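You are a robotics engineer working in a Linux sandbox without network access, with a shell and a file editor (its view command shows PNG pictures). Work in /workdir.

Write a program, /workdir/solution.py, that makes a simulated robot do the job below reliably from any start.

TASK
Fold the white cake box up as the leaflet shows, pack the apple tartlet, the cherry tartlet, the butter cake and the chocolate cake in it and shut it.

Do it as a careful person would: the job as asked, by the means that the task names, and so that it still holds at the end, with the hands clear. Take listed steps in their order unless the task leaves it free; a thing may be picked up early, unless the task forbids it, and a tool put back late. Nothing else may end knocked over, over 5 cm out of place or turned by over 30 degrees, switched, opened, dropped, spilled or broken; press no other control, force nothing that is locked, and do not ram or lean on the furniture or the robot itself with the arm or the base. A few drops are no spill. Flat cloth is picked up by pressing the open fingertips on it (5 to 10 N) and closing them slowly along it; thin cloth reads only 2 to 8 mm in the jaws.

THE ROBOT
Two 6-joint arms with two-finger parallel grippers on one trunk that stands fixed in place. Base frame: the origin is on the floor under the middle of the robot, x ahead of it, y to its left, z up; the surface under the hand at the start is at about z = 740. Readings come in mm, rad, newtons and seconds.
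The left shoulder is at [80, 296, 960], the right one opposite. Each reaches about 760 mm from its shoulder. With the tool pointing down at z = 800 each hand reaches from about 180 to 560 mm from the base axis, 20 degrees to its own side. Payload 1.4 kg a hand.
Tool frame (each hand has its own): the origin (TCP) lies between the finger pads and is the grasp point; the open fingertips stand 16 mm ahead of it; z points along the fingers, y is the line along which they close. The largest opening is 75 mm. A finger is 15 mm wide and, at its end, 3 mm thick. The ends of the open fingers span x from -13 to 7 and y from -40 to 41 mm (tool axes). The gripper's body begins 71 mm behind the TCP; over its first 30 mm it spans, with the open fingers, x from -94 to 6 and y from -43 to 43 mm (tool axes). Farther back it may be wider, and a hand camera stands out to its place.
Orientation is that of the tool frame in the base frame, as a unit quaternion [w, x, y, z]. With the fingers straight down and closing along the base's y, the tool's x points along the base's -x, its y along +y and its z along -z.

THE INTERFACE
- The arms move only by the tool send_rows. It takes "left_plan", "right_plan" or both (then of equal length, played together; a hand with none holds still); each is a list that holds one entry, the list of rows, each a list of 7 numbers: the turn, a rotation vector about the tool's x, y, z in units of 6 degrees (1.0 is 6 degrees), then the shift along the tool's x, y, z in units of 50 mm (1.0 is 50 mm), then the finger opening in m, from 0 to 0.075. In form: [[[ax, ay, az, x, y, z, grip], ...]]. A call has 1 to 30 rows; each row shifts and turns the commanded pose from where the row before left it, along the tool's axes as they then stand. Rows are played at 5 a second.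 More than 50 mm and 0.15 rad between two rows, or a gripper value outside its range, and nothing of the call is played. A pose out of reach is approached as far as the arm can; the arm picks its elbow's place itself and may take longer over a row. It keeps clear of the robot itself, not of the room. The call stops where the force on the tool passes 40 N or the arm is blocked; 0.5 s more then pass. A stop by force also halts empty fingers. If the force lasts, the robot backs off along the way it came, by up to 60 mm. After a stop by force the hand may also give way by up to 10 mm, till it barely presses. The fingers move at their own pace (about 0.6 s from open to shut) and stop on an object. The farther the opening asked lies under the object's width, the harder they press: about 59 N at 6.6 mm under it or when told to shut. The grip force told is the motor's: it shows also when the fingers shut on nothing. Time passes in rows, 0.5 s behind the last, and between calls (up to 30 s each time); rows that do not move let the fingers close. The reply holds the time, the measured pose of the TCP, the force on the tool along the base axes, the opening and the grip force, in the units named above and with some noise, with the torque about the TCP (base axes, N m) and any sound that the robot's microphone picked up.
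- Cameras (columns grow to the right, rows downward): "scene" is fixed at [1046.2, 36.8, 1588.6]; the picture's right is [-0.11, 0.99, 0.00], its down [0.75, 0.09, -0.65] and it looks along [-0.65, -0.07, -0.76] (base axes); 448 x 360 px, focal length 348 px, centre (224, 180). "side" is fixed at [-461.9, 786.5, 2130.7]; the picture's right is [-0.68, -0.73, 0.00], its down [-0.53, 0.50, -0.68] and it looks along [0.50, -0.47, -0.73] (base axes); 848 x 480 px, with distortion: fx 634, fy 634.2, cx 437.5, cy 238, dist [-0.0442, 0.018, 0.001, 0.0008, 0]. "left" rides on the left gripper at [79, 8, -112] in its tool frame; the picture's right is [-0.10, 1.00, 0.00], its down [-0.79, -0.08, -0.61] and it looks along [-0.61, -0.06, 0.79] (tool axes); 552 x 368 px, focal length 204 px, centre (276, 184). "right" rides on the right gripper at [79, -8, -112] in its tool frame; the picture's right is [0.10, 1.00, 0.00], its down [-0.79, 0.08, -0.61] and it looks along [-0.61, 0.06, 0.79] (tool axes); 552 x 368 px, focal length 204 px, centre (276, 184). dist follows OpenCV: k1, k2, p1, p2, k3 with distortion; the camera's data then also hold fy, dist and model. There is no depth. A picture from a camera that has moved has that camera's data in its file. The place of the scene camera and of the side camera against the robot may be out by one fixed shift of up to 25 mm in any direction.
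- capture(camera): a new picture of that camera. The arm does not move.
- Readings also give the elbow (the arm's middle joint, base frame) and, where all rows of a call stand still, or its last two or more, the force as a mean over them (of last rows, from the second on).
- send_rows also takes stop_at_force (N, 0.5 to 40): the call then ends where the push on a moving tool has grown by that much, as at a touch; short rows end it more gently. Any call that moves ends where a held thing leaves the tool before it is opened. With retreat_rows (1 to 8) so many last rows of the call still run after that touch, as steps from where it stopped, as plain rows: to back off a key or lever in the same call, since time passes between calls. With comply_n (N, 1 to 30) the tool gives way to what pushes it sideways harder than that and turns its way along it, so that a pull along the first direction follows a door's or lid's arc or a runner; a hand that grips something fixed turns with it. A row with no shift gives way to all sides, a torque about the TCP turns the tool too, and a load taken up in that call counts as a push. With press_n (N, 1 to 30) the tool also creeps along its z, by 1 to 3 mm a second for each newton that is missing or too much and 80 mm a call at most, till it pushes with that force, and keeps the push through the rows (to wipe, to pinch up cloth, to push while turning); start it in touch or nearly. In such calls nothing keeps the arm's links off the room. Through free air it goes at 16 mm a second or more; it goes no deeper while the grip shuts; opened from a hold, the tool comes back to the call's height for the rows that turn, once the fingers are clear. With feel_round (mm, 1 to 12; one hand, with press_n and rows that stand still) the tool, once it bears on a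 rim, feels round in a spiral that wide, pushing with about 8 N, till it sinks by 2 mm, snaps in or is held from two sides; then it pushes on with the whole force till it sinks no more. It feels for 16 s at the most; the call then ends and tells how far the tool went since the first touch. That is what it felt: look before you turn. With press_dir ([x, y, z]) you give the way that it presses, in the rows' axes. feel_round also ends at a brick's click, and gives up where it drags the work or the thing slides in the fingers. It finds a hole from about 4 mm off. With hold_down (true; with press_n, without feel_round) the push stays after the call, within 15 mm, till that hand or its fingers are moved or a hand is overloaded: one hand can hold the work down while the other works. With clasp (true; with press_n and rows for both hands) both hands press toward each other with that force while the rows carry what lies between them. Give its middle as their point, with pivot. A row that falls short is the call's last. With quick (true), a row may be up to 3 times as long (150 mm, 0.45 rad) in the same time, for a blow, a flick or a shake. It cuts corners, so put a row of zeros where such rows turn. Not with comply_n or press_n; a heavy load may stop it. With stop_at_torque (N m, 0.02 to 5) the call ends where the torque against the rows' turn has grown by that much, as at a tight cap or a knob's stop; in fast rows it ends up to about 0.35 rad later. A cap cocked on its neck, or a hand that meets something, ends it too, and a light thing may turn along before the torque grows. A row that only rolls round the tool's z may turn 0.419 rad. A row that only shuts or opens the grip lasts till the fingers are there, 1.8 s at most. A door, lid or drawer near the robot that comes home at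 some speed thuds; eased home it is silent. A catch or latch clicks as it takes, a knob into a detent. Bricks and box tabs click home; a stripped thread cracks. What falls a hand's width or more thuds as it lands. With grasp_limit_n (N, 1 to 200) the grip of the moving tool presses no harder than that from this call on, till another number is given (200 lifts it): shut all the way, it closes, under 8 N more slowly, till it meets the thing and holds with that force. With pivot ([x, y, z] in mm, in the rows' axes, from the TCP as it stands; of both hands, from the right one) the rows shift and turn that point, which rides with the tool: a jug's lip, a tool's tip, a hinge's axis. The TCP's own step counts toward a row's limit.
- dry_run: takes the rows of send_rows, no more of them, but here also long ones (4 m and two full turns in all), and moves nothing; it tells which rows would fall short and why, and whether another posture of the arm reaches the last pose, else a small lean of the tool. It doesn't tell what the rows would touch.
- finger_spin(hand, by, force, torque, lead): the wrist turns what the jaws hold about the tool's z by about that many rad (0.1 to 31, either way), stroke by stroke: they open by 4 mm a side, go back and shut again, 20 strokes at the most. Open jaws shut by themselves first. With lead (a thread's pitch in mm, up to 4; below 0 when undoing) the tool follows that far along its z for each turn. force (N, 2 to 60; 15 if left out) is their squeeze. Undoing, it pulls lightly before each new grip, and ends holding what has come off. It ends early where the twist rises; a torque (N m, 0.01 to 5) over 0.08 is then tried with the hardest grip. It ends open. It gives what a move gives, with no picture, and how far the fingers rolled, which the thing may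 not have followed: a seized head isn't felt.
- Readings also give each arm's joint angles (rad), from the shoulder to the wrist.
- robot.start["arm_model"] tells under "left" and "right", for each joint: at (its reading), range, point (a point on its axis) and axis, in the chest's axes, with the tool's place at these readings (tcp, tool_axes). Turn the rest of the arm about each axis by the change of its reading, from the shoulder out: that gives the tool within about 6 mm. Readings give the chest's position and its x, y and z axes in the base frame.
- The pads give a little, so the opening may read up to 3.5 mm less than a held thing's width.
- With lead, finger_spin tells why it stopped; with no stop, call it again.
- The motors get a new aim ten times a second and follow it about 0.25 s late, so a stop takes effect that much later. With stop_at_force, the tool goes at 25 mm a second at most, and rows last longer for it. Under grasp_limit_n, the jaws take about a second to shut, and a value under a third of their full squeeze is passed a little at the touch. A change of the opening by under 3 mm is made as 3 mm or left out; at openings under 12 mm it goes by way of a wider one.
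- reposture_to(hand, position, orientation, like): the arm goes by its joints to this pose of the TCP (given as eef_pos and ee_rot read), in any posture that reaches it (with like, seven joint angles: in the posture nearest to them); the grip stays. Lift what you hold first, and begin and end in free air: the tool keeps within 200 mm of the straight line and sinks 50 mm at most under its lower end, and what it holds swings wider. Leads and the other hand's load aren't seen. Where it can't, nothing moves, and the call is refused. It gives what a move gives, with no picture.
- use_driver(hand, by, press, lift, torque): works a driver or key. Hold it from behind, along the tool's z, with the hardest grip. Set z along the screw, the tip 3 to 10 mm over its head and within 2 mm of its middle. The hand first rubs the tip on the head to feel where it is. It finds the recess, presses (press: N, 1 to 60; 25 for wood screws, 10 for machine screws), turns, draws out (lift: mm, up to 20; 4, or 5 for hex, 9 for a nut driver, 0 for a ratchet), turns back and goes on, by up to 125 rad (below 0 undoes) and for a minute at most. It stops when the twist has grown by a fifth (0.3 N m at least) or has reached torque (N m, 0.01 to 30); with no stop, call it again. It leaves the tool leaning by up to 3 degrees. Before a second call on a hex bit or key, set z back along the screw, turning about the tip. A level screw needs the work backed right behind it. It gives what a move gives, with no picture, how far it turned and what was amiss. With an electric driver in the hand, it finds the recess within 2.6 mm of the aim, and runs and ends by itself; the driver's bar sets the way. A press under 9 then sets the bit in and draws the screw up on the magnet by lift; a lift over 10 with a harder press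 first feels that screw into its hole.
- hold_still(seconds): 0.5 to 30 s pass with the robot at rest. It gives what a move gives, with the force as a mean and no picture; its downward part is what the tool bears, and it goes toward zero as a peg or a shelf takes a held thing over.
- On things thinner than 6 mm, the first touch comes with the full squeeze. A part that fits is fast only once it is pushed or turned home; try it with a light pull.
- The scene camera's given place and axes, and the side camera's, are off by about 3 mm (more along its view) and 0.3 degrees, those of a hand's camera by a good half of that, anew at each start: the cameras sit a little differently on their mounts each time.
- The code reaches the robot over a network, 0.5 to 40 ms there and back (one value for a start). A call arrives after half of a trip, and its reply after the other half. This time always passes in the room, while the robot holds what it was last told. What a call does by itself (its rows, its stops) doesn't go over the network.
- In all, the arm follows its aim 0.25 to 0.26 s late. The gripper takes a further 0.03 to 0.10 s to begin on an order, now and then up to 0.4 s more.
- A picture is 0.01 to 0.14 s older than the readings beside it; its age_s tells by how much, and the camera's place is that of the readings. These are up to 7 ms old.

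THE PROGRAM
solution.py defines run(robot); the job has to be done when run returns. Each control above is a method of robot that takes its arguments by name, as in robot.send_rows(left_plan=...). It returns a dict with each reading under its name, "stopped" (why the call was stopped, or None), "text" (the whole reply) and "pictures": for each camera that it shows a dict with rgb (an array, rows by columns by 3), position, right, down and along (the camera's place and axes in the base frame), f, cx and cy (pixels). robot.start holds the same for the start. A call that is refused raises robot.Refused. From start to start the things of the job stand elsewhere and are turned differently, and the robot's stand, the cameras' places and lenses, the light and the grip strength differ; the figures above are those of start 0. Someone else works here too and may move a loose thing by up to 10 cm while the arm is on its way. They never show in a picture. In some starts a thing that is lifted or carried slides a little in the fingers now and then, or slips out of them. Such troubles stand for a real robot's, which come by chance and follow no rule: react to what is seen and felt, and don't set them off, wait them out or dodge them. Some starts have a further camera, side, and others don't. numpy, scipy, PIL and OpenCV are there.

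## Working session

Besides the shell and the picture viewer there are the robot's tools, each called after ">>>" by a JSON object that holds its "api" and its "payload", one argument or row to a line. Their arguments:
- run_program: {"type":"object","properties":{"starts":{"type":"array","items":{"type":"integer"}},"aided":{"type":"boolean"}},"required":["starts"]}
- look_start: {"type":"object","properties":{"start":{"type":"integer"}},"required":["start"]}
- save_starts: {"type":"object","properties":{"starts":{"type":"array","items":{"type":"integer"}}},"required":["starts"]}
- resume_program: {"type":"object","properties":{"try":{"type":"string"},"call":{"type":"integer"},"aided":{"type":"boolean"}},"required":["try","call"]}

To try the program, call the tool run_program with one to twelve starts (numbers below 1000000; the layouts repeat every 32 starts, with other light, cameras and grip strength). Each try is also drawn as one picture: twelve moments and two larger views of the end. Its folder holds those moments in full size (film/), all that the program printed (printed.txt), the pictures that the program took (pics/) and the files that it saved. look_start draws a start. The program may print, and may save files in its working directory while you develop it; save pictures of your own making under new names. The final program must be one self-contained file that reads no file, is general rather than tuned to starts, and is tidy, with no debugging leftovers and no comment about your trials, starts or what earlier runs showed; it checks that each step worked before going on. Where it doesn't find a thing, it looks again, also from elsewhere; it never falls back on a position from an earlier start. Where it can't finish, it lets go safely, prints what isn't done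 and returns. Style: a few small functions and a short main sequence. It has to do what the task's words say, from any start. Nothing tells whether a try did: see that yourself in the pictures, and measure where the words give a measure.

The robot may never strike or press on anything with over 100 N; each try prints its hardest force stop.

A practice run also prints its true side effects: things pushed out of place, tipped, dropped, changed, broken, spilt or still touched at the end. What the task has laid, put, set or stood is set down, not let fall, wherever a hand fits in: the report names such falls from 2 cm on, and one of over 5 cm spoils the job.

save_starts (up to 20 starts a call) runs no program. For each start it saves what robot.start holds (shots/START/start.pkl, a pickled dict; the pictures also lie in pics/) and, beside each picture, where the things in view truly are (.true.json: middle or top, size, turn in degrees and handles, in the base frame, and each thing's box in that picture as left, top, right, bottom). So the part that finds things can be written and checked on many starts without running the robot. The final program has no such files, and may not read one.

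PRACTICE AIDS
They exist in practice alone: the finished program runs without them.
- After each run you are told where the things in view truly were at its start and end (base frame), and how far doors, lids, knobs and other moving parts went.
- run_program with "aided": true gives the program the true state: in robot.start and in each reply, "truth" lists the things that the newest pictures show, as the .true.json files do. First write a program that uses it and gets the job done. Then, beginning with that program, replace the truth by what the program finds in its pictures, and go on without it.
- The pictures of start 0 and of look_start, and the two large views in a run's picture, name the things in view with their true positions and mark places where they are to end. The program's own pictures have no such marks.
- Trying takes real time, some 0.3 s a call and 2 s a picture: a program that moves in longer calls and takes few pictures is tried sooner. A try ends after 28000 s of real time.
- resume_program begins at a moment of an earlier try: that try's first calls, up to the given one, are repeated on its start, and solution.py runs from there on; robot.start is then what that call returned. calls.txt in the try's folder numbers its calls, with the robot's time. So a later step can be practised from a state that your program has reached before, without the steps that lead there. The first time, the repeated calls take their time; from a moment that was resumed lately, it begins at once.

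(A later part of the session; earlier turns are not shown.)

```bash
cd /workdir; cat src/h_fold.py
```

```text
# For sides and wings: the points of the edge to take, where to hold for prying and for bending, and places that suit.
FLAPS = {'side': ([(134, y) for y in (0, 30, -30, 55, -55)], [(103, y) for y in (0, -35, 35)],
                  list(itertools.product((-15, -40), (0, -45, 45))), [(400, 0, -90)]),
         'wing': ([(121.5, y) for y in (190, 176, 210)], [(99, 190), (99, 165)],
                  list(itertools.product((-15, -45), (135, 170, 205))), [(345, 0, -90)])}


CHILDREN = {side: [name for name in PANELS if PANELS[name][0] == side] for side in SIDES}


def rubbing(rig, panel, states, roll):
    """Ways for the inner face of one finger to take a point of a panel's edge along through the states."""
    hand, kind = panel.split()
    width, out = 45, np.cross(Z, PANELS[panel][2])
    frames = [panel_poses(np.eye(4), {**rig.angles, **angles})[panel] for angles in states]
    picks = np.unique(np.linspace(0, len(states) - 1, 2 + len(states) // 15).astype(int))
    scenes = {k: rig.scene([panel] if roll > 10 else PANELS, **states[k]) for k in picks}
    finger = unit(Z + np.tan(np.radians(roll)) * out)
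    along = np.array([F[:3, :3] @ out for F in frames])
    past = np.cross(finger, along) @ PANELS[panel][2]
    inward, pushes = -np.where(past[:, None] > 0, along, finger), 5 * np.cross(PANELS[panel][2], along) if roll > 10 else -7 * along
    for (cost, (x, y)), lean, flip in itertools.product(enumerate(FLAPS[kind][0]), (0, -15, 15, -30, 30, -42, 42), (1, -1)):
        R = facing(np.tan(np.radians(roll)) * Z - out, -Z, lean, flip)
        arc = np.array([apply(F, [SIGN[hand] * x, y, -SKIN]) for F in frames])
        first = min((arc[0, 2] - 5 * abs(R[2, 0])) / finger[2], 12)
        overlap = np.interp(np.maximum.accumulate(past), (0, 0.4), (first, 12 - 5 * abs(R[2, 0])))
        tips = arc + overlap[:, None] * inward
        foot, *path = (tool_at(tip, R, TIP - flip * width / 2 * Y) for tip in [[*(tips[0] + 13 * out)[:2], 5 * abs(R[2, 0])], *tips])
        stations = [(pose(14 * out + 30 * Z) @ path[0], 0, NO_PUSH), (foot, 0, -5 * Z)] + [(path[k], k, pushes[k]) for k in scenes]
        for arm in rig.arms * (rig.inland(apply(rig.box, tips[0] + 13 * out)) > 0):
            placed = [(rig.box @ T, width, scenes[k], rig.box[:3, :3] @ push) for T, k, push in stations]
            yield arm, abs(lean) / 4 + cost, placed, foot, path, out, along


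def engage(rig, option, force, down):
    """Feel for the table beside the panel's edge, and bring the fingertip against the edge.
    Returns its path, set to the table's height as felt."""
    arm, _, stations, foot, path, out, _ = option
    rig.travel(arm, *stations[0][:2])
    rig.look(arm)
    steer(rig, arm, [(pose(up * Z) @ foot, -press * Z) for up, press in ((18, 0), (9, 0), (4, 0), (1, 1), (0, 3), (0, 5), (0, 5))])
    felt = apply(arm.true(), TIP)[2] - apply(arm.true(arm.aim), TIP)[2]; log('   felt', felt)
    path = [pose(felt * Z) @ T for T in path]
    steer(rig, arm, [(pose(off * out) @ path[0], -inward * out - down * Z) for off, inward in (
        (12, 0), (11, 0), (7, 1), (3, 1.5), *((0, inward) for inward in np.linspace(1.5, force, 4)))]); peek(rig, 'edge', arm)
    return path


def pry(rig, panel):
    """Hold a panel down and tip the rest of the blank up by the opposite edge, so that the panel stays a little raised."""
    hand, kind = panel.split()
    s, other, (edge, spots, _, wishes) = SIGN[hand], f'{OPPOSITE[hand]} {kind}', FLAPS[kind]
    spots, raised, force = [(s * x, y) for x, y in spots], rig.angles.get(other, 0), 7 + 2 * (rig.tries % 2)
    if raised > 60:
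        return tip_up(rig, panel, 'roll', -s, [other], [(x - 16, y) for x, y in edge], spots, wishes)
    states = [{'roll': -s * by, panel: by} for by in np.r_[0:6:0.75, 6:43:2]]
    option = held_down(rig, 'pry up the ' + panel, lambda: rubbing(rig, other, states, 8), spots, 26, wishes, states, Y)
    arm, *_, out, along = option
    path = engage(rig, option, force, 3)
    steer(rig, arm, list(zip(path, 1.2 * np.cross(PANELS[panel][2], -along) - force * along))); peek(rig, 'top', arm)
    down = path[:12:-1]
    steer(rig, arm, [(T, -press * out) for T, press in zip(down, np.linspace(force - 1, 2, len(down)))]
          + [(pose(off * out + up * Z) @ path[12], NO_PUSH) for off, up in ((0, -2), (4, -2), (10, -2), (20, -2), (20, 10))])
    let_go(rig); peek(rig, 'pried', arm)
    rig.expect({panel: 5, other: raised} if raised else {panel: 5}, 5)
    inspect(rig, panel)


def bend(rig, panel):
    """Push a raised panel over with a fingertip, well past upright, and let its crease set there."""
    hand, kind = panel.split()
    (_, _, spots, wishes), now, top, force = FLAPS[kind], rig.angles[panel], 156, 4.3
    bends = np.r_[np.arange(now, 40, 2.5), np.arange(top, max(40, now), -4)[::-1]]
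    ways = lambda: rubbing(rig, panel, [{panel: a} for a in bends], 25)
    option = held_down(rig, 'bend the ' + panel, ways, [(SIGN[hand] * x, y) for x, y in spots], 26, wishes, crease=Y)
    arm, *_, out, along = option
    normal = np.cross(PANELS[panel][2], along)
    pushes = normal * np.interp(bends, (65, 90), (1, 1.33))[:, None] - along * np.interp(bends, (9, 65), (1.5, 0))[:, None]
    taut = np.interp(bends, (now, 1 + abs(now) / KEEPS), (np.interp(now, (15, 40), (1, 0.2)), 1))
    path = engage(rig, option, np.interp(now, (10, 30, 50), (5.5, 2.5, 1)), np.interp(now, (8, 14), (2, 0)))
    cuts = np.unique(np.r_[0, np.searchsorted(bends, (60, 90, 115, 133)), len(bends)])
    pull = 0
    for start, end in zip(cuts, cuts[1:]):
        # At the end a side's ears come up against the flat walls. That takes more force, but too much would bend them outward.
        jammed = kind == 'side' and end == len(bends)
        force = 6.4 if jammed else force
        for k in (start, end - 1, end - 1):
            steer(rig, arm, list(zip(path[k:end], (force * taut[:, None] * pushes + pull * along)[k:end])))
            lag, deep = (arm.lag(rig.box[:3, :3] @ way[end - 1]) for way in (normal, along)); log('   at', bends[end - 1], 'force', force, 'deep', deep, 'lag', lag)
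            # A fingertip that has slid toward the crease has too little leverage, and is drawn back out.
            pull = np.clip(deep - 1.5, 0, 2.5) * (bends[end - 1] < 100)
            force = max(force + 0.6 * lag, 4.3 if bends[end - 1] < 110 else 3.8)
            if lag < 1.5 or jammed:
                break
    peek(rig, f'bent {force:.1f}', arm)
    rig.wait(6)
    rest = KEEPS * top
    back = np.flatnonzero(bends > rest - 8)[::-2]
    steer(rig, arm, [(path[k], force * pushes[k] * max(0, bends[k] - rest) / (top - rest)) for k in back]
          + [(pose(off * out + up * Z) @ path[back[-1]], NO_PUSH) for off, up in ((6, 4), (12, 15), (15, 30), (15, 45))])
    let_go(rig); peek(rig, 'set', arm)
    rig.expect({panel: 85 if kind == 'side' else rest, **dict.fromkeys(CHILDREN.get(panel, ()), -6)}, 8)
    inspect(rig, panel, *CHILDREN.get(panel, ()))


def tuck(rig, ear):
    """Pinch an ear and twist it in, well past square, and let its crease set there."""
    side, s = PANELS[ear][0], SIGN[ear.split()[0]]
    upright = min(rig.angles[side], 90)
    spots = list(itertools.product((0, -60 * s), (-150, -100, -45, 0, 45, 100, 150, 200)))
    now, leans = {**rig.angles, side: min(rig.angles[side], 86)}, [a + b for a in (-90, 90) for b in (0, -10, 10, -20, 20, -30, 30)]

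    def ways():
        for top, ahead in itertools.product((156, 151, 105)[:2 + (now[ear] < -5)], (10, 30, 50)):
            states = sweep({**now, ear: now[ear] + ahead}, {ear: top})
            for arm, cost, *rest in pinching(rig, ear, [(112, 102), (109, 115)], leans, states):
                yield arm, cost + (156 - top) / 2, *rest

    grasp = held_down(rig, 'fold the ' + ear, ways, spots, 14, [(390, 0, -105), (340, 0, -10)])
    arm, first, top = grasp[0], grasp[5][0][ear], grasp[5][-1][ear]
    pinch(rig, grasp)
    follow(rig, grasp, {ear: top}); peek(rig, 'bent', arm)
    rig.wait(6)
    follow(rig, grasp, {ear: max(KEEPS * top, first)})
    release(rig, arm, STRADDLE + max(0, first - KEEPS * top))
    let_go(rig); peek(rig, 'folded', arm)
    rig.expect({ear: KEEPS * top, side: upright}, 2)
    rig.look(arm, (2, 1))


def tip_up(rig, panel, tilt, sense, handles, grips, spots, wishes):
    """Hold a panel down at one of the spots and tip the box up by one of the upright handles, so that the panel stays raised."""
    tipped = lambda by: {tilt: sense * by, panel: by}
    states = sweep({**rig.angles, panel: 0}, tipped(46))
    ways = lambda: (way for handle in handles for way in pinching(rig, handle, grips, range(-50, 51, 10), states, states[0]))
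    grasp = held_down(rig, 'tip the box onto the ' + panel, ways, spots, 20, wishes, states)
    arm = grasp[0]
    rig.expect({panel: 0}, 2)
    pinch(rig, grasp)
    follow(rig, grasp, tipped(46), push=3 * Z); peek(rig, 'tipped', arm)
    rig.wait(4)
    follow(rig, grasp, tipped(27), push=Z)
    let_go(rig)
    follow(rig, grasp, {tilt: 0})
    release(rig, arm); peek(rig, 'down', arm)
    rig.expect({panel: 18}, 8)
    inspect(rig, panel)


def tip_forward(rig, front):
    grips, spots = [(110, y) for y in (20, 45, 58)], [(x, -108) for x in (0, -35, 35, -68, 68)]
    tip_up(rig, front, 'pitch', 1, SIDES, grips, spots, [(480, 0, -70), (420, 0, -50), (400, 0, -25)])


CHAIN = 'front', 'top', 'inner'
TILT = 15  # With one fingertip on the inner wall, this brings the other well down the outside.


def rolling(state, x, R, flip):
    """The back of one finger behind the inner wall's edge, while the other opens to come down outside: pose, push, opening."""
    F, total = panel_poses(np.eye(4), state)['inner'], sum(state.values())
    roll = turn(X, np.interp(state['front'], (45, 90), (6, 0)) + np.interp(total, (160, 200), (0, TILT)))
    finger, width = roll @ unit([0, 0.21, 1]), np.interp(total, (110, 155), (12, 56))
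    inward = F[:3, 1] if np.cross(finger, F[:3, 1])[0] > 0 else -finger
    edge = apply(F, [x, -174.5 if x else -171.5, -SKIN])
    tip = edge + (min(23 if x else 20, edge[2] - 6) - 5 * abs(R[2, 0])) * inward
    force = np.interp(total, (45, 103, 115, 190, 195), (2.6, 2.2, 4.8, 6.2, 8))
    push = force * (F[:3, 2] + np.interp(total, (55, 85), (1, 0)) * F[:3, 1])
    return tool_at(tip, roll @ R, TIP + flip * (width / 2 + 2) * Y), push, width


def straddling(state, x, R, flip):
    """For a wall that has been rolled over before, one finger behind it and the other tilted up
    to come down on the inner wall: pose, push, opening."""
    tip, width, tilt = apply(panel_poses(np.eye(4), state)['front'], [x, -113, -SKIN]), state['width'], state['tilt']
    return tool_at(tip, turn(X, tilt) @ R, TIP - flip * width / 2 * Y), 4 * Y - np.interp(tilt, (TILT, 30), (7, 0)) * Z, width


def closing(rig):
    """Ways to take the front wall over the ears, and then to stand astride it on the floor."""
    now = {name: rig.angles.get(name, 0) for name in CHAIN}
    bent = lambda *least: {name: max(now[name], a) for name, a in zip(CHAIN, least)}
    if now['top'] + now['inner'] < 68:
        taut = 1.3 * now['top'] + 7, 1.3 * now['inner'] + 6
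        hand, stops = rolling, (now, bent(min(now['front'] + 18, 90), *taut), bent(90, *taut), bent(90, 90, taut[1] + 4), bent(90, 90, taut[1] + 19))
    else:
        hand, stops = straddling, ({**now, 'tilt': 40, 'width': 75}, bent(90), {'width': 52}, {**bent(90, 90, 25), 'tilt': TILT, 'width': 40})
    states = sweep(*stops, step=3.5)
    scenes = {k: rig.scene(('floor', *CHAIN), **states[k]) for k in np.linspace(0, len(states) - 1, 7).astype(int)}
    for x, lean, flip in itertools.product((0, 45, -45), (0, -15, 15, -30, 30), (1, -1)):
        R = facing(Y, -Z, lean, flip)
        rows = [(T, min(1, k / 5) * push, width) for k, state in enumerate(states) for T, push, width in [hand(state, x, R, flip)]]
        home = tool_at([x, -70.5, 3.5 + 5 * abs(R[2, 0])], R)
        stations = [(pose([0, -14, up]) @ rows[0][0], 0) for up in (42, 0)] + [(rows[k][0], k) for k in scenes] + [(home, len(rows) - 1)]
        for arm in rig.arms:
            yield arm, abs(lean) / 4, [(rig.box @ T, rows[k][2], scenes[k], rig.box[:3, :3] @ rows[k][1]) for T, k in stations], rows, home


def roll_over(rig):
    """Push the front wall up and the inner wall over the ears, learning the force that keeps the fingertip on its way.
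    Returns the arm, and its pose for standing astride them."""
    spots, wishes = list(itertools.product((-40, -20, 0, 20, 40), (20, 42))), [(400, -30, -35), (400, 0, -25)]
    arm, _, stations, rows, home = held_down(rig, 'roll the front wall over', lambda: closing(rig), spots, 17, wishes, crease=X)
    rig.travel(arm, *stations[0][:2])
    rig.look(arm); peek(rig, 'behind', arm)
    steer(rig, arm, [(pose([0, y, z]) @ rows[0][0], *rows[0][1:]) for y, z in ((-14, 27), (-14, 12), (-14, 0), (-10, 0), (-5, 0))])
    more, cuts = np.zeros(3), [0, *range(len(rows) // 3, len(rows), 5), len(rows)]
    for start, end in zip(cuts, cuts[1:]):
        steer(rig, arm, [(T, push + more, width) for T, push, width in rows[start:end]]); peek(rig, f'roll {more}', arm)
        more = np.clip(more + [0, *(0.5 * arm.lag(rig.box[:3, :3] @ way) for way in (Y, Z))], -4, (0, 1.5, 3))
    peek(rig, 'rolled', arm)
    rig.expect(dict(zip(CHAIN, (55, 50, 30))), 8)
    return arm, home


def squeeze(rig, arm, home):
    """Keep the front wall upright with one finger, slide the other down the inner wall to the floor, and shut both on the double wall.
    A wall that sticks on the ears would give way to a hard push with a snap, so then the fingers draw it on by shutting halfway."""
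    def height(q):
        return max(apply(arm.true(q), TIP + np.outer((1, -1), arm.width / 2 * Y))[:, 2]) - apply(rig.box @ home, TIP)[2]

    def astride(up, push, width):
        high, inside = np.interp(max(up, height(arm.q) - 10), (12, 28), (0, 1)), min(width, 36) - 5
        tilted = pose(up * Z) @ swing([0, inside - 70.5, 3.5], X, high * TILT)
        return tilted @ pose(max(inside - width / 2, 0) * Y) @ home, [0, (2 + 3 * high) * (width <= 36), -push], width

    force = 9
    steer(rig, arm, [astride(height(arm.aim), 6, width) for width in (56, 49, 42, 37, 36, 36, 36)]); peek(rig, f'upright {height(arm.q):.1f}', arm)
    while force < 16:
        top, low = height(arm.aim), max(min(height(arm.aim), height(arm.q)) - 12, 0)
        steer(rig, arm, [astride(up, force, 36) for up in (top, *np.linspace(top, low, 5))]); peek(rig, f'down {height(arm.q):.1f}', arm)
        if height(arm.q) < 8:
            steer(rig, arm, [astride(0, 3, 36)] + [astride(0, 1, width) for width in (32, 28, 24, 20, 16, 12, 8, 4, 0, 0, 0)]); peek(rig, 'squeezed', arm)
            if 5 < arm.width < 11:
                return rig.expect(dict.fromkeys(CHAIN, 90), 1)
            force += 3
        elif height(arm.q) > low + 6:
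            steer(rig, arm, [astride(low, force, width) for width in (32, 30, 28, 26, 24, 22, 20, 18, 16)]); peek(rig, f'drawn {height(arm.q):.1f}', arm)
            steer(rig, arm, [astride(height(arm.q) + 3, push, width)
                             for push, width in ((6, 16), (3, 16), (2, 22), (2, 29), (2, 36), (4, 36), (6, 36))])
            force += 1.5
    raise Trouble('the inner wall does not go down')


def seat(rig, arm, home):
    """Grip the double wall lightly and push down, so that one finger drags the inner wall along, till both tabs have clicked."""
    pushes = min(24, arm.strength(arm.aim, -Z)) * np.outer(np.r_[np.zeros(6), 0.2, 0.4, 0.6, 0.8, 0.9, 1, 1, 1, 0.7, 0.4, 0.2, 0, 0], -Z)
    for up in (8, 8, 12, 8, 12, 8):
        T = pose(up * Z) @ home
        if rig.clicks < 2:
            steer(rig, arm, [(T, NO_PUSH, 13)] * 3, grasp_limit_n=FULL)
            steer(rig, arm, [(T, push, 0) for push in pushes], grasp_limit_n=12); peek(rig, 'seated', arm)
    off = (8, 13), (8, 18), (10, 24), (25, 24), (40, 24), (55, 24), (68, 24)
    steer(rig, arm, [(pose(up * Z) @ home, NO_PUSH, width) for up, width in off], grasp_limit_n=FULL); peek(rig, f'standing {rig.clicks}', arm)


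def topping(rig, y, force, parts):
    """Ways to set the shut fingertips crosswise on top of the box, at y in its frame."""
    scene = rig.scene(parts)
    for arm, x, lean, flip in itertools.product(rig.arms, (0, 35, -35), range(-30, 31, 10), (1, -1)):
        T = tool_at([x, y, 50], turn(Y, lean) @ facing(X, -Z, 0, flip))
        able = min(force, arm.strength(arm.joints(rig.box @ T), -Z))
        yield arm, abs(lean) / 3 + abs(x) / 10 + force - able, [(rig.box @ pose(up * Z) @ T, 0, scene) for up in (55, 0)], T, able


def press_home(rig, what, y, force, parts):
    plan = lambda least: first(rig.ranked(topping(rig, y, force, parts), least=least))
    arm, _, stations, T, able = arrange(rig, f'press the {what} home', plan, [(400, -30, -45)])
    rig.make_room(rig.other(arm))
    rig.travel(arm, *stations[0][:2])
    rig.look(arm)
    steer(rig, arm, [(pose(up * Z) @ T, NO_PUSH) for up in (43, 31, 20, 12, 6, 2)]
          + [(T, -part * able * Z) for part in (0.1, 0.25, 0.45, 0.65, 0.85, 1)]); peek(rig, 'pressed', arm)
    rig.wait(6)
    steer(rig, arm, [(pose(up * Z) @ T, -part * able * Z) for up, part in ((0, 0.6), (0, 0.3), (0, 0), (15, 0), (35, 0), (55, 0))]); peek(rig, f'locked {rig.clicks}', arm)
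    return arm


def close_front(rig, tabs):
    """Make the front wall double, with both its tabs clicked into their slots."""
    if rig.clicks < 2:
        arm, home = roll_over(rig)
        squeeze(rig, arm, home)
        let_go(rig)
        with contextlib.suppress(Trouble):
            rig.park(rig.other(arm))
        seat(rig, arm, home)
        if rig.clicks < 2:
            survey(rig, CHAIN)
            if sum(rig.angles[name] for name in CHAIN) < 245:
                raise Trouble('the front wall has sprung open')
        else:
            rig.look(arm, (4, 2))
    rig.expect(dict.fromkeys(CHAIN, 90), 1)
    rig.look(press_home(rig, tabs, -68, 30, DOUBLE), (2, 1))
    rig.angles[tabs] = rig.clicks
    if rig.clicks >= 2:
        for name in (*DOUBLE, *SIDES):
            rig.angles[name] = 90
            rig.doubt.pop(name, None)


def tipping(rig, tipped):
    """Ways to tip the box by its front wall that leave room for the lid to be stood up."""
    holds = pinching(rig, 'front', [(x, 95, 3.5) for x in (0, 55, -55)], range(-45, 46, 15), sweep(rig.angles, tipped))
    scene = rig.scene(DOUBLE, back=90, lid=10)
    return [(arm, cost, stations + [(*stations[2][:2], scene)], *rest) for arm, cost, stations, *rest in holds]


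def fold_flap(rig, flap):
    """One hand tips the box by its front wall so that the other can take the flap by one end, stand the lid up with it, and fold it.
    The wings give way to the fingers then."""
    tipped = {**rig.angles, 'pitch': 26}
    states = sweep(tipped, {'pitch': 0, 'back': 50}, {'back': 90}, {'back': 55}, {flap: 114, **dict.fromkeys(WINGS, 125)})
    ways = lambda: (way for s in (1, -1) for way in pinching(rig, flap, [(-s * 56, 285)], s * np.arange(40, 111, 10), states, tipped, 60))
    plan = lambda least: best_pair(rig, ways(), lambda _: tipping(rig, tipped), least)
    grasp, hold = arrange(rig, 'fold the flap', plan, [(390, 0, -75), (400, 0, -45), (400, 0, -15)], states)
    arm = grasp[0]
    rig.make_room(arm)
    pinch(rig, hold)
    follow(rig, hold, {'pitch': 28}, push=-1.5 * Z); peek(rig, 'tipped', hold[0])
    carried(rig, hold); log('   carried', rig.place, rig.angles['pitch'])
    pinch(rig, grasp, look=False)
    follow(rig, grasp, {'pitch': 0, 'back': 50}, {'back': 92}, push=2, helper=hold); peek(rig, 'upright', arm)
    rig.wait(6)
    follow(rig, grasp, {'back': 55}, helper=hold)
    follow(rig, grasp, {flap: 114}, push=-1.2); peek(rig, 'bent', arm)
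    rig.wait(4)
    follow(rig, grasp, {flap: 65})
    release(rig, arm); peek(rig, 'free', arm)
    carried(rig, hold)
    release(rig, hold[0])
    rig.expect({'back': 40}, 8)
    survey(rig, ['back', flap])
```

```bash
cd /workdir; cat src/a_geo.py src/b_box.py src/c_arm.py
```

```text
"""Fold a flat cake box up, pack four cakes in it and shut it.

The box is a model of panels and creases that is laid over the pictures of the hands' cameras. That tells where it is,
how its creases stand, and how far the arms are from their readings. Each step of the leaflet picks, among many ways to
do it, one that both arms can reach, moves the box if there is none, and is measured before the next one begins.
"""
import collections
import contextlib
import functools
import itertools
import re

import cv2
import numpy as np
from scipy.sparse.csgraph import dijkstra
from scipy.spatial import KDTree
from scipy.spatial.distance import cdist

# Lengths are in mm, angles in degrees (joints: rad), forces in N. Poses are 4 x 4 matrices;
# the arm's kinematics and the distances also take stacks of them.
TABLE = 740.0
X, Y, Z = EYE = np.eye(3)
DOWN = np.diag([-1.0, 1, -1])
TIP = np.array([1.0, 0, 16])


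class Trouble(Exception):
    """A step did not work out."""


def rot(v):
    return cv2.Rodrigues(np.asarray(v, float))[0]


def rotvec(R):
    return cv2.Rodrigues(np.ascontiguousarray(R))[0].ravel()


def turn(axis, degrees):
    return rot(np.radians(degrees) * np.asarray(axis, float))


def pose(p, R=EYE):
    T = np.eye(4)
    T[:3, :3], T[:3, 3] = R, p
    return T


def on_table(x, y, yaw=0):
    return pose([x, y, TABLE], turn(Z, yaw))


def swing(point, axis, degrees):
    """The motion that turns about an axis through a point."""
    R = turn(axis, degrees)
    return pose((EYE - R) @ point, R)


def inv(T):
    return pose(-T[:3, :3].T @ T[:3, 3], T[:3, :3].T)


def apply(T, points):
    return np.asarray(points) @ T[:3, :3].T + T[:3, 3]


def nudge(T, v):
    return T @ pose(v[:3], rot(np.radians(v[3:6])))


def gap(A, B):
    """The nudge that takes pose A to pose B."""
    D = inv(A) @ B
    return np.r_[D[:3, 3], np.degrees(rotvec(D[:3, :3]))]


def line(A, B, step=15.0, angle=5.0):
    d = gap(A, B)
    n = int(max(np.linalg.norm(d[:3]) / step, np.linalg.norm(d[3:]) / angle)) + 1
    return [nudge(A, d * (k + 1) / n) for k in range(n)]


def square(M):
    u, _, vt = np.linalg.svd(np.array(M, float))
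    return u @ vt


def unit(v):
    return np.asarray(v, float) / np.linalg.norm(v)


def wrap(degrees):
    return (degrees + 180) % 360 - 180


def tool_at(place, R, tip=TIP):
    """The tool's pose with orientation R and its point tip at the place given."""
    return pose(np.asarray(place, float) - R @ tip, R)


def backed(T, by):
    return T @ pose([0, 0, -by])


def block(T, low, high):
    """An obstacle: the cuboid between two corners in the frame T."""
    low, high = np.array(low, float), np.array(high, float)
    return np.c_[inv(T @ pose((low + high) / 2))[:3], (high - low) / 2]


def dots(points):
    """Points as balls (x, y, z, radius) of no size."""
    return np.c_[points, np.zeros(len(points))]


def moved(T, balls):
    """Balls taken along by a pose."""
    return balls @ np.swapaxes(T * np.c_[np.ones((4, 3)), [0, 0, 0, 1]], -1, -2) + T[..., None, :, 3] * [1, 1, 1, 0]


def room(balls, blocks):
    """Least distance between balls and blocks."""
    blocks, balls = np.float32(blocks).reshape(-1, 3, 5), np.float32(balls)
    x, y, z = (np.abs(balls[..., :3] @ blocks[:, k, :3].T + blocks[:, k, 3]) - blocks[:, k, 4] for k in range(3))
    deep = np.maximum(np.maximum(x, y), z)
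    far = np.sqrt(sum(np.maximum(d, 0) ** 2 for d in (x, y, z))) + np.minimum(deep, 0)
    return (far - balls[..., 3:]).min((-1, -2), initial=1e3)


def apart(balls, others):
    """Least distance between two sets of balls."""
    far = cdist(balls[..., :3].reshape(-1, 3), others[:, :3]) - others[:, 3]
    return (far.min(1, initial=1e3).reshape(balls.shape[:-1]) - balls[..., 3]).min(-1)


def screwed(twist, angles):
    """The turns by these angles (rad) about the axis of a twist matrix."""
    angles = np.asarray(angles)[..., None, None]
    return np.eye(twist.shape[-1]) + np.sin(angles) * twist + (1 - np.cos(angles)) * (twist @ twist)
# The blank in its own frame: origin under the middle of the floor, x to the right side, y to the lid.
def mirrored(half):
    return half + [(-x, y) for x, y in half[::-1]]


def blank():
    """Each panel's parent, a point and the axis of its crease, and its outline."""
    panels = {
        'floor': (None, None, None, mirrored([(86.5, -74), (86.5, 74)])),
        'front': ('floor', -74 * Y, -X, mirrored([(86.5, -121), (86.5, -74)])),
        'top': ('front', -121 * Y, -X, mirrored([(83.5, -128), (83.5, -121)])),
        'inner': ('top', -128 * Y, -X, mirrored([(30, -171.5), (31, -174.5), (64, -174.5), (65, -171.5), (81.3, -171.5), (83.7, -128)])),
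        'back': ('floor', 74 * Y, X, mirrored([(86.5, 74), (86.5, 120.7)])),
        'lid': ('back', 120.7 * Y, X, mirrored([(83, 120.7), (83, 259)])),
        'flap': ('lid', 259 * Y, X, mirrored([(77.5, 259), (66, 297.5)])),
    }
    for hand, s in SIGN.items():
        side = hand + ' side'
        for name, parent, point, axis, outline in (
            (side, 'floor', s * 86.5 * X, -s * Y, [(86.5, -70.7), (134, -70.7), (134, 70.7), (86.5, 70.7)]),
            (hand + ' front ear', side, -70.7 * Y, -X, [(88.5, -129.5), (122, -129.5), (132, -111), (132, -70.7), (88.5, -70.7)]),
            (hand + ' back ear', side, 70.7 * Y, X, [(89, 70.7), (132, 70.7), (132, 105), (122, 124), (89, 124)]),
            (hand + ' wing', 'lid', s * 82 * X, -s * Y, [(82, 124.5), (98, 133.5), (111, 150), (121.5, 170), (121.5, 237), (82, 252)]),
        ):
            panels[name] = parent, point, axis, [(s * x, y) for x, y in outline][::s]
    return panels


SIGN = {'right': 1, 'left': -1}
OPPOSITE = {'right': 'left', 'left': 'right'}
PANELS = blank()
SIDES, WINGS = ([f'{hand} {kind}' for hand in SIGN] for kind in ('side', 'wing'))
SLOTS = [[(s * 47.5 + a, -67 + b) for a, b in ((-18.3, -2.2), (-18.3, 2.2), (18.3, 2.2), (18.3, -2.2))] for s in (1, -1)]
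SKIN = 1.5
MOVES = 'dx', 'dy', 'lift', 'spin', 'roll', 'pitch'


def panel_poses(box, state):
    """A state holds the creases' angles, and how the floor is moved from its place:
    dx, dy, lift, spin, roll (right end up), pitch (back end up)."""
    dx, dy, lift, spin, roll, pitch = (state.get(key, 0) for key in MOVES)
    tipped = swing(-86.5 * np.sign(roll) * X, -Y, roll) @ swing(-74 * np.sign(pitch) * Y, X, pitch)
    poses = {'floor': box @ pose([dx, dy, lift + SKIN], turn(Z, spin)) @ tipped}
    for name, (parent, point, axis, _) in PANELS.items():
        if parent:
            poses[name] = poses[parent] @ swing(point, axis, state.get(name, 0))
    return poses


def sweep(*stops, step=5.0):
    """The states on the way through the stops; each stop names only what changes."""
    states = [stops[0]]
    for stop in stops[1:]:
        last = states[-1]
        change = {key: stop[key] - last.get(key, 0) for key in stop}
        n = int(max(abs(by) / (3 if key in MOVES[:3] else 1) for key, by in change.items()) / step) + 1
        states += [{**last, **{key: stop[key] - by * (n - 1 - k) / n for key, by in change.items()}} for k in range(n)]
    return states


def bricks():
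    """The panels as blocks in the flat blank. A wing tapers, so it takes three."""
    for name, (*_, outline) in PANELS.items():
        s = np.sign(outline[0][0])
        tapering = [[(s * 82, a), (s * x, b)] for x, a, b in ((94, 127, 250), (107, 138, 245), (121.5, 160, 240))]
        for corners in tapering if 'wing' in name else [outline]:
            yield name, block(np.eye(4), [*np.min(corners, 0), -SKIN], [*np.max(corners, 0), SKIN])


BRICK_NAMES, BRICKS = (np.array(column) for column in zip(*bricks()))


def panel_blocks(box, angles):
    poses = {name: inv(T) for name, T in panel_poses(box, angles).items()}
    return np.dstack([BRICKS[:, :, :4] @ [poses[name] for name in BRICK_NAMES], BRICKS[:, :, 4]])


def finger_balls():
    balls = []
    for h, thick in ((1, 2.2), (8, 3.7), (16, 5.4), (25, 7.3), (35, 9.5), (47, 15), (60, 23), (72, 28)):
        for x in np.linspace(6 - thick / 2, min(-4 - h, 30 - 1.6 * h) + thick / 2, 2 + h // 14):
            balls += [(x, s * thick / 2, 16 - h, thick / 2) for s in (1, -1)]
    return np.array(balls)


FINGERS = finger_balls()
HAND = np.array([(79, 0, -112, 24), (42, 0, -115, 12), (12, 0, -115, 12), (-44, -38, -125, 27), (-44, 38, -125, 27), (-44, 0, -140, 34)]
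                + [(x, y, -82, 17) for x in (-78, -44, -10) for y in (-28, 0, 28)], float)
JAWS = np.array([(x, s * y, z, 12) for s in (1, -1) for x, y, z in ((-86, 52, -56), (-45, 52, -42), (-4, 56, -52), (-5, 44, 8))], float)
# The links' balls: how far along the link from its joint, how far out from it, radius.
LINKS = {3: np.array([(70, 0, 34), (60, 70, 34), (83, 72, 34), (0, 0, 48)]),
         2: np.array([(213, 11, 39), (156, 27, 33), (100, 35, 38), (28, 44, 79)]),
         1: np.array([(along, 0, 42) for along in (200, 150, 100, 50, 0)])}
NO_LOAD = np.zeros((0, 4))
STAND = [block(np.eye(4), (-90, -430, 790), (165, 430, 851)), block(np.eye(4), (-120, -80, 0), (60, 80, 1600))]


class Arm:
    """One arm: its kinematics, how far it truly is from its readings, and the rows that steer it."""

    # The unknown errors: joint offsets, sag per N m, play of the wrist, gain of two joints, base pose,
    # camera mount, and what is left over at a single picture.
    SPREAD = np.r_[1, 1.5, 1.5, 2.5, 2.5, 4, 0.07, 0.1, 0.3, 0.4, 0.3, 1.0, 0.5, 4, 4, 4, 0.6, 1, 0.3, np.repeat([1.7, 0.2, 0.9, 0.2], 3)]
    TYPICAL = np.r_[np.zeros(6), 0.03, 0.05, 0.5, 0.5, 0.25, np.zeros(20)]
    STIFFNESS = np.array([80, 80, 80, 10, 10, 10])
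    MASS = np.array([0, 1.5, 1.0, 0.47, 0.37, 0.55])
    FRICTION = np.radians([0.18, 0.7, 0.5, 0.33, 0.38, 0.42])
    DROOP = np.radians([0, 0.3, -0.3, 0, 0, 0])

    def __init__(self, start, name):
        model = start['arm_model'][name]
        self.name = name
        self.used = [i for i, a in enumerate(model['axis']) if np.any(a)]
        chest = pose(start['chest position'], square(start['chest axes']).T)
        self.at, self.range, point, axis = (np.array(model[k], float)[self.used] for k in ('at', 'range', 'point', 'axis'))
        self.point, self.axis = apply(chest, point), np.array([chest[:3, :3] @ unit(a) for a in axis])
        self.point[4] = self.point[5] + self.axis[5] * (self.axis[5] @ (self.point[4] - self.point[5]))
        self.tool = chest @ pose(model['tcp'], square(model['tool_axes']).T)
        self.twist = np.array([np.r_[np.c_[np.cross(EYE, a), np.cross(p, a)], np.zeros((1, 4))] for p, a in zip(self.point, self.axis)])
        self.shells = {joint: np.c_[self.point[joint] + link[:, :2] @ [along, np.cross(along, self.axis[joint])], link[:, 2]]
                       for joint, link in LINKS.items() for along in [unit(self.point[joint + 1] - self.point[joint])]}
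        self.errors, self.white = self.TYPICAL.copy(), np.zeros(3)
        self.hear(start)
        self.rebase()
        self.grip, self.load = self.width, NO_LOAD

    def links(self, q):
        """How each link has moved from where the model has it."""
        return list(itertools.accumulate(np.moveaxis(screwed(self.twist, q - self.at), -3, 0), np.matmul))

    def chain(self, q):
        """The tool's pose as it is read."""
        return self.links(q)[5] @ self.tool

    def solve(self, T):
        """The joint angles for a pose, not checked against their ranges."""
        (across, bend, roll), hats = self.axis[[1, 4, 5]], self.twist[:, :3, :3]
        out, M = hats[1] @ Z, T @ inv(self.tool)
        flat = lambda v: v @ out + 1j * v[..., 2]
        wrist = M[..., :3, :] @ np.r_[self.point[4], 1] - self.point[0]
        yaw = np.arctan2(wrist @ across, wrist @ out) * self.axis[0, 2]
        back = screwed(hats[0], -yaw)
        R = back @ M[..., :3, :3]
        tilt = (np.arccos(roll @ across) - np.arccos(np.clip(R @ roll @ across, -1, 1))) * np.sign(hats[4] @ roll @ across)
        pitch = np.angle(flat(screwed(hats[4], tilt) @ roll) / flat(R @ roll))
        rest = screwed(hats[4], -tilt) @ screwed(hats[1], -pitch) @ R @ bend
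        spin = np.arctan2(rest @ hats[4].T @ roll, rest @ bend)
        shoulder, upper, fore, last = flat(np.diff(self.point[:5], axis=0))
        reach = flat((back @ wrist[..., None])[..., 0]) - shoulder - last * np.exp(-1j * pitch)
        cosine = (abs(reach) ** 2 - abs(upper) ** 2 - abs(fore) ** 2) / (2 * abs(upper * fore))
        fold = np.arccos(np.clip(cosine, -1, 1)) + np.angle(fore / upper)
        lift = np.angle((upper + fore * np.exp(-1j * fold)) / reach)
        return np.angle(np.exp(1j * (self.at + np.stack([yaw, lift, fold, pitch - lift - fold, tilt, spin], -1))))

    def slack(self, q):
        """Degrees left to the nearest joint limit.
        A stretched elbow counts as one, since the readings of pose and force go astray there."""
        return np.degrees(np.minimum(np.minimum(q - self.range[:, 0], self.range[:, 1] - q).min(-1), 0.6 * (q[..., 2] - 0.6)))

    def levers(self, q, masses, way):
        """The torque on each joint, in N m, of forces along one direction.
        Each link bears one, given as its point (x, y, z, 1) times its size."""
        links = np.stack(self.links(q), -3)
        beyond = np.flip(np.cumsum(np.flip(links @ masses[..., None], -3), -3), -3)
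        R, local = links[..., :3, :3], beyond[..., :3, :] - links[..., :3, 3:] * beyond[..., 3:, :]
        speeds = self.twist[:, :3, :3] @ (np.swapaxes(R, -1, -2) @ local) + self.twist[:, :3, 3:] * beyond[..., 3:, :]
        return ((R @ speeds)[..., 0] @ np.asarray(way)[..., None])[..., 0] / 1000

    def bend(self, q, x):
        """How far the joints truly are from their readings q, given the errors x."""
        middles = np.r_[(self.point[:-1] + self.point[1:]) / 2, [apply(self.tool, [-40, 0, -100])]]
        load = self.levers(q, self.MASS[:, None] * np.c_[middles, np.ones(6)], -9.81 * Z)
        d = x[:6] + np.r_[0, x[6:10], 0] * load + np.r_[x[11], 0, 0, 0, x[12], 0] * (q - [0.5, 0, 0, 0, 1.57, 0])
        d[..., 3] += x[10] * np.tanh(load[..., 3] / 0.05)
        return np.radians(d)

    def base(self, x):
        return nudge(pose(self.point[0]), x[13:19]) @ pose(-self.point[0])

    def true(self, q=None, x=None):
        """Where the tool truly is at the readings q."""
        q, x = self.q if q is None else q, self.errors if x is None else x
        return nudge(self.base(x) @ self.chain(q + self.bend(q, x)), x[25:31])

    def joints(self, T):
        """The readings at which the tool truly is at T."""
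        x = self.errors
        real = self.solve(inv(self.base(x)) @ T @ inv(nudge(np.eye(4), x[25:31])))
        return real - self.bend(real, x)

    def balls(self, q, width, T=None):
        """As balls: the fingers with their load, the hand, the links, and all with the room that the robot keeps for open fingers."""
        T, links = self.true(q) if T is None else T, self.links(q)
        fingers = np.r_[FINGERS + np.outer(np.sign(FINGERS[:, 1]), [0, width / 2, 0, 0]), self.load]
        hand, rest = moved(T, HAND), np.concatenate([moved(links[joint], shell) for joint, shell in self.shells.items()], -2)
        return moved(T, fingers), hand, rest, np.concatenate([moved(T, JAWS), hand, rest], -2)

    def leaning(self, place, lean, yaw, way=0):
        """The orientation for fingers at a place, turned by yaw, that lean toward the arm's base or by way beside it."""
        away = np.degrees(np.arctan2(*(place - self.point[0])[1::-1]))
        return turn(turn(Z, away + way) @ Y, -lean) @ turn(Z, away + yaw) @ DOWN

    def hear(self, reply):
        w, *v = reply[self.name + '_ee_rot']
        self.read = pose(reply[self.name + '_eef_pos'], rot(2 * np.arctan2(np.linalg.norm(v), w) * unit(v)))
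        self.q = (np.array(reply[self.name + '_joint angles'])[self.used] + self.solve(self.read)) / 2
        self.width = reply[self.name + '_width']
        self.force = np.array(reply[self.name + '_force'])

    def rebase(self):
        self.sent, self.aim, self.beyond, self.lead = self.read, self.q, self.q, np.zeros(6)

    def settle(self):
        """In free air: if the joints are not where they were sent, work out again what the robot was last told."""
        astray = np.any(np.abs(self.q - self.aim) > 2 * self.FRICTION + 0.006)
        if astray:
            self.sent = self.chain(self.q + self.lead * self.FRICTION - self.DROOP)
        return astray

    def give(self, q, push):
        """How far the joints must be sent beyond q for the tips to push as asked."""
        return self.levers(q, np.outer(np.arange(6) == 5, [*apply(self.tool, TIP), 1]), push) / self.STIFFNESS

    def lag(self, way):
        """The push along a direction that the tips lack to reach their aim."""
        give = self.give(self.q, way)
        return (give * self.STIFFNESS) @ (self.aim - self.q) / (give ** 2 @ self.STIFFNESS)

    def strength(self, q, way):
        """The hardest push along a direction for which the robot does not yet take the arm for blocked."""
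        give = self.give(q, way)
        change = self.chain(q + give) - self.chain(q)
        return np.min([0.17 / np.abs(give).max(-1), 135 / np.linalg.norm(change[..., 3], axis=-1),
                       0.4 / np.linalg.norm(change[..., :3], axis=(-1, -2))], 0)

    def row(self, q, grip, push):
        """The row that takes the joints to q. It leads them by what friction holds back and by the push."""
        q = np.clip(q, *self.range.T)
        self.lead = np.clip(self.lead + (q - self.aim) / 0.006, -1, 1)
        self.aim, self.beyond, self.grip = q, q + self.give(q, push), grip
        d = gap(self.sent, self.chain(np.clip(self.beyond + self.lead * self.FRICTION - self.DROOP, *self.range.T)))
        d /= max(1, np.linalg.norm(d[:3]) / 49, np.linalg.norm(d[3:]) / 8.5)
        self.sent = nudge(self.sent, d)
        return [*map(float, d[3:] / 6), *map(float, d[:3] / 50), float(np.clip(grip, 0, 75) / 1000)]
```

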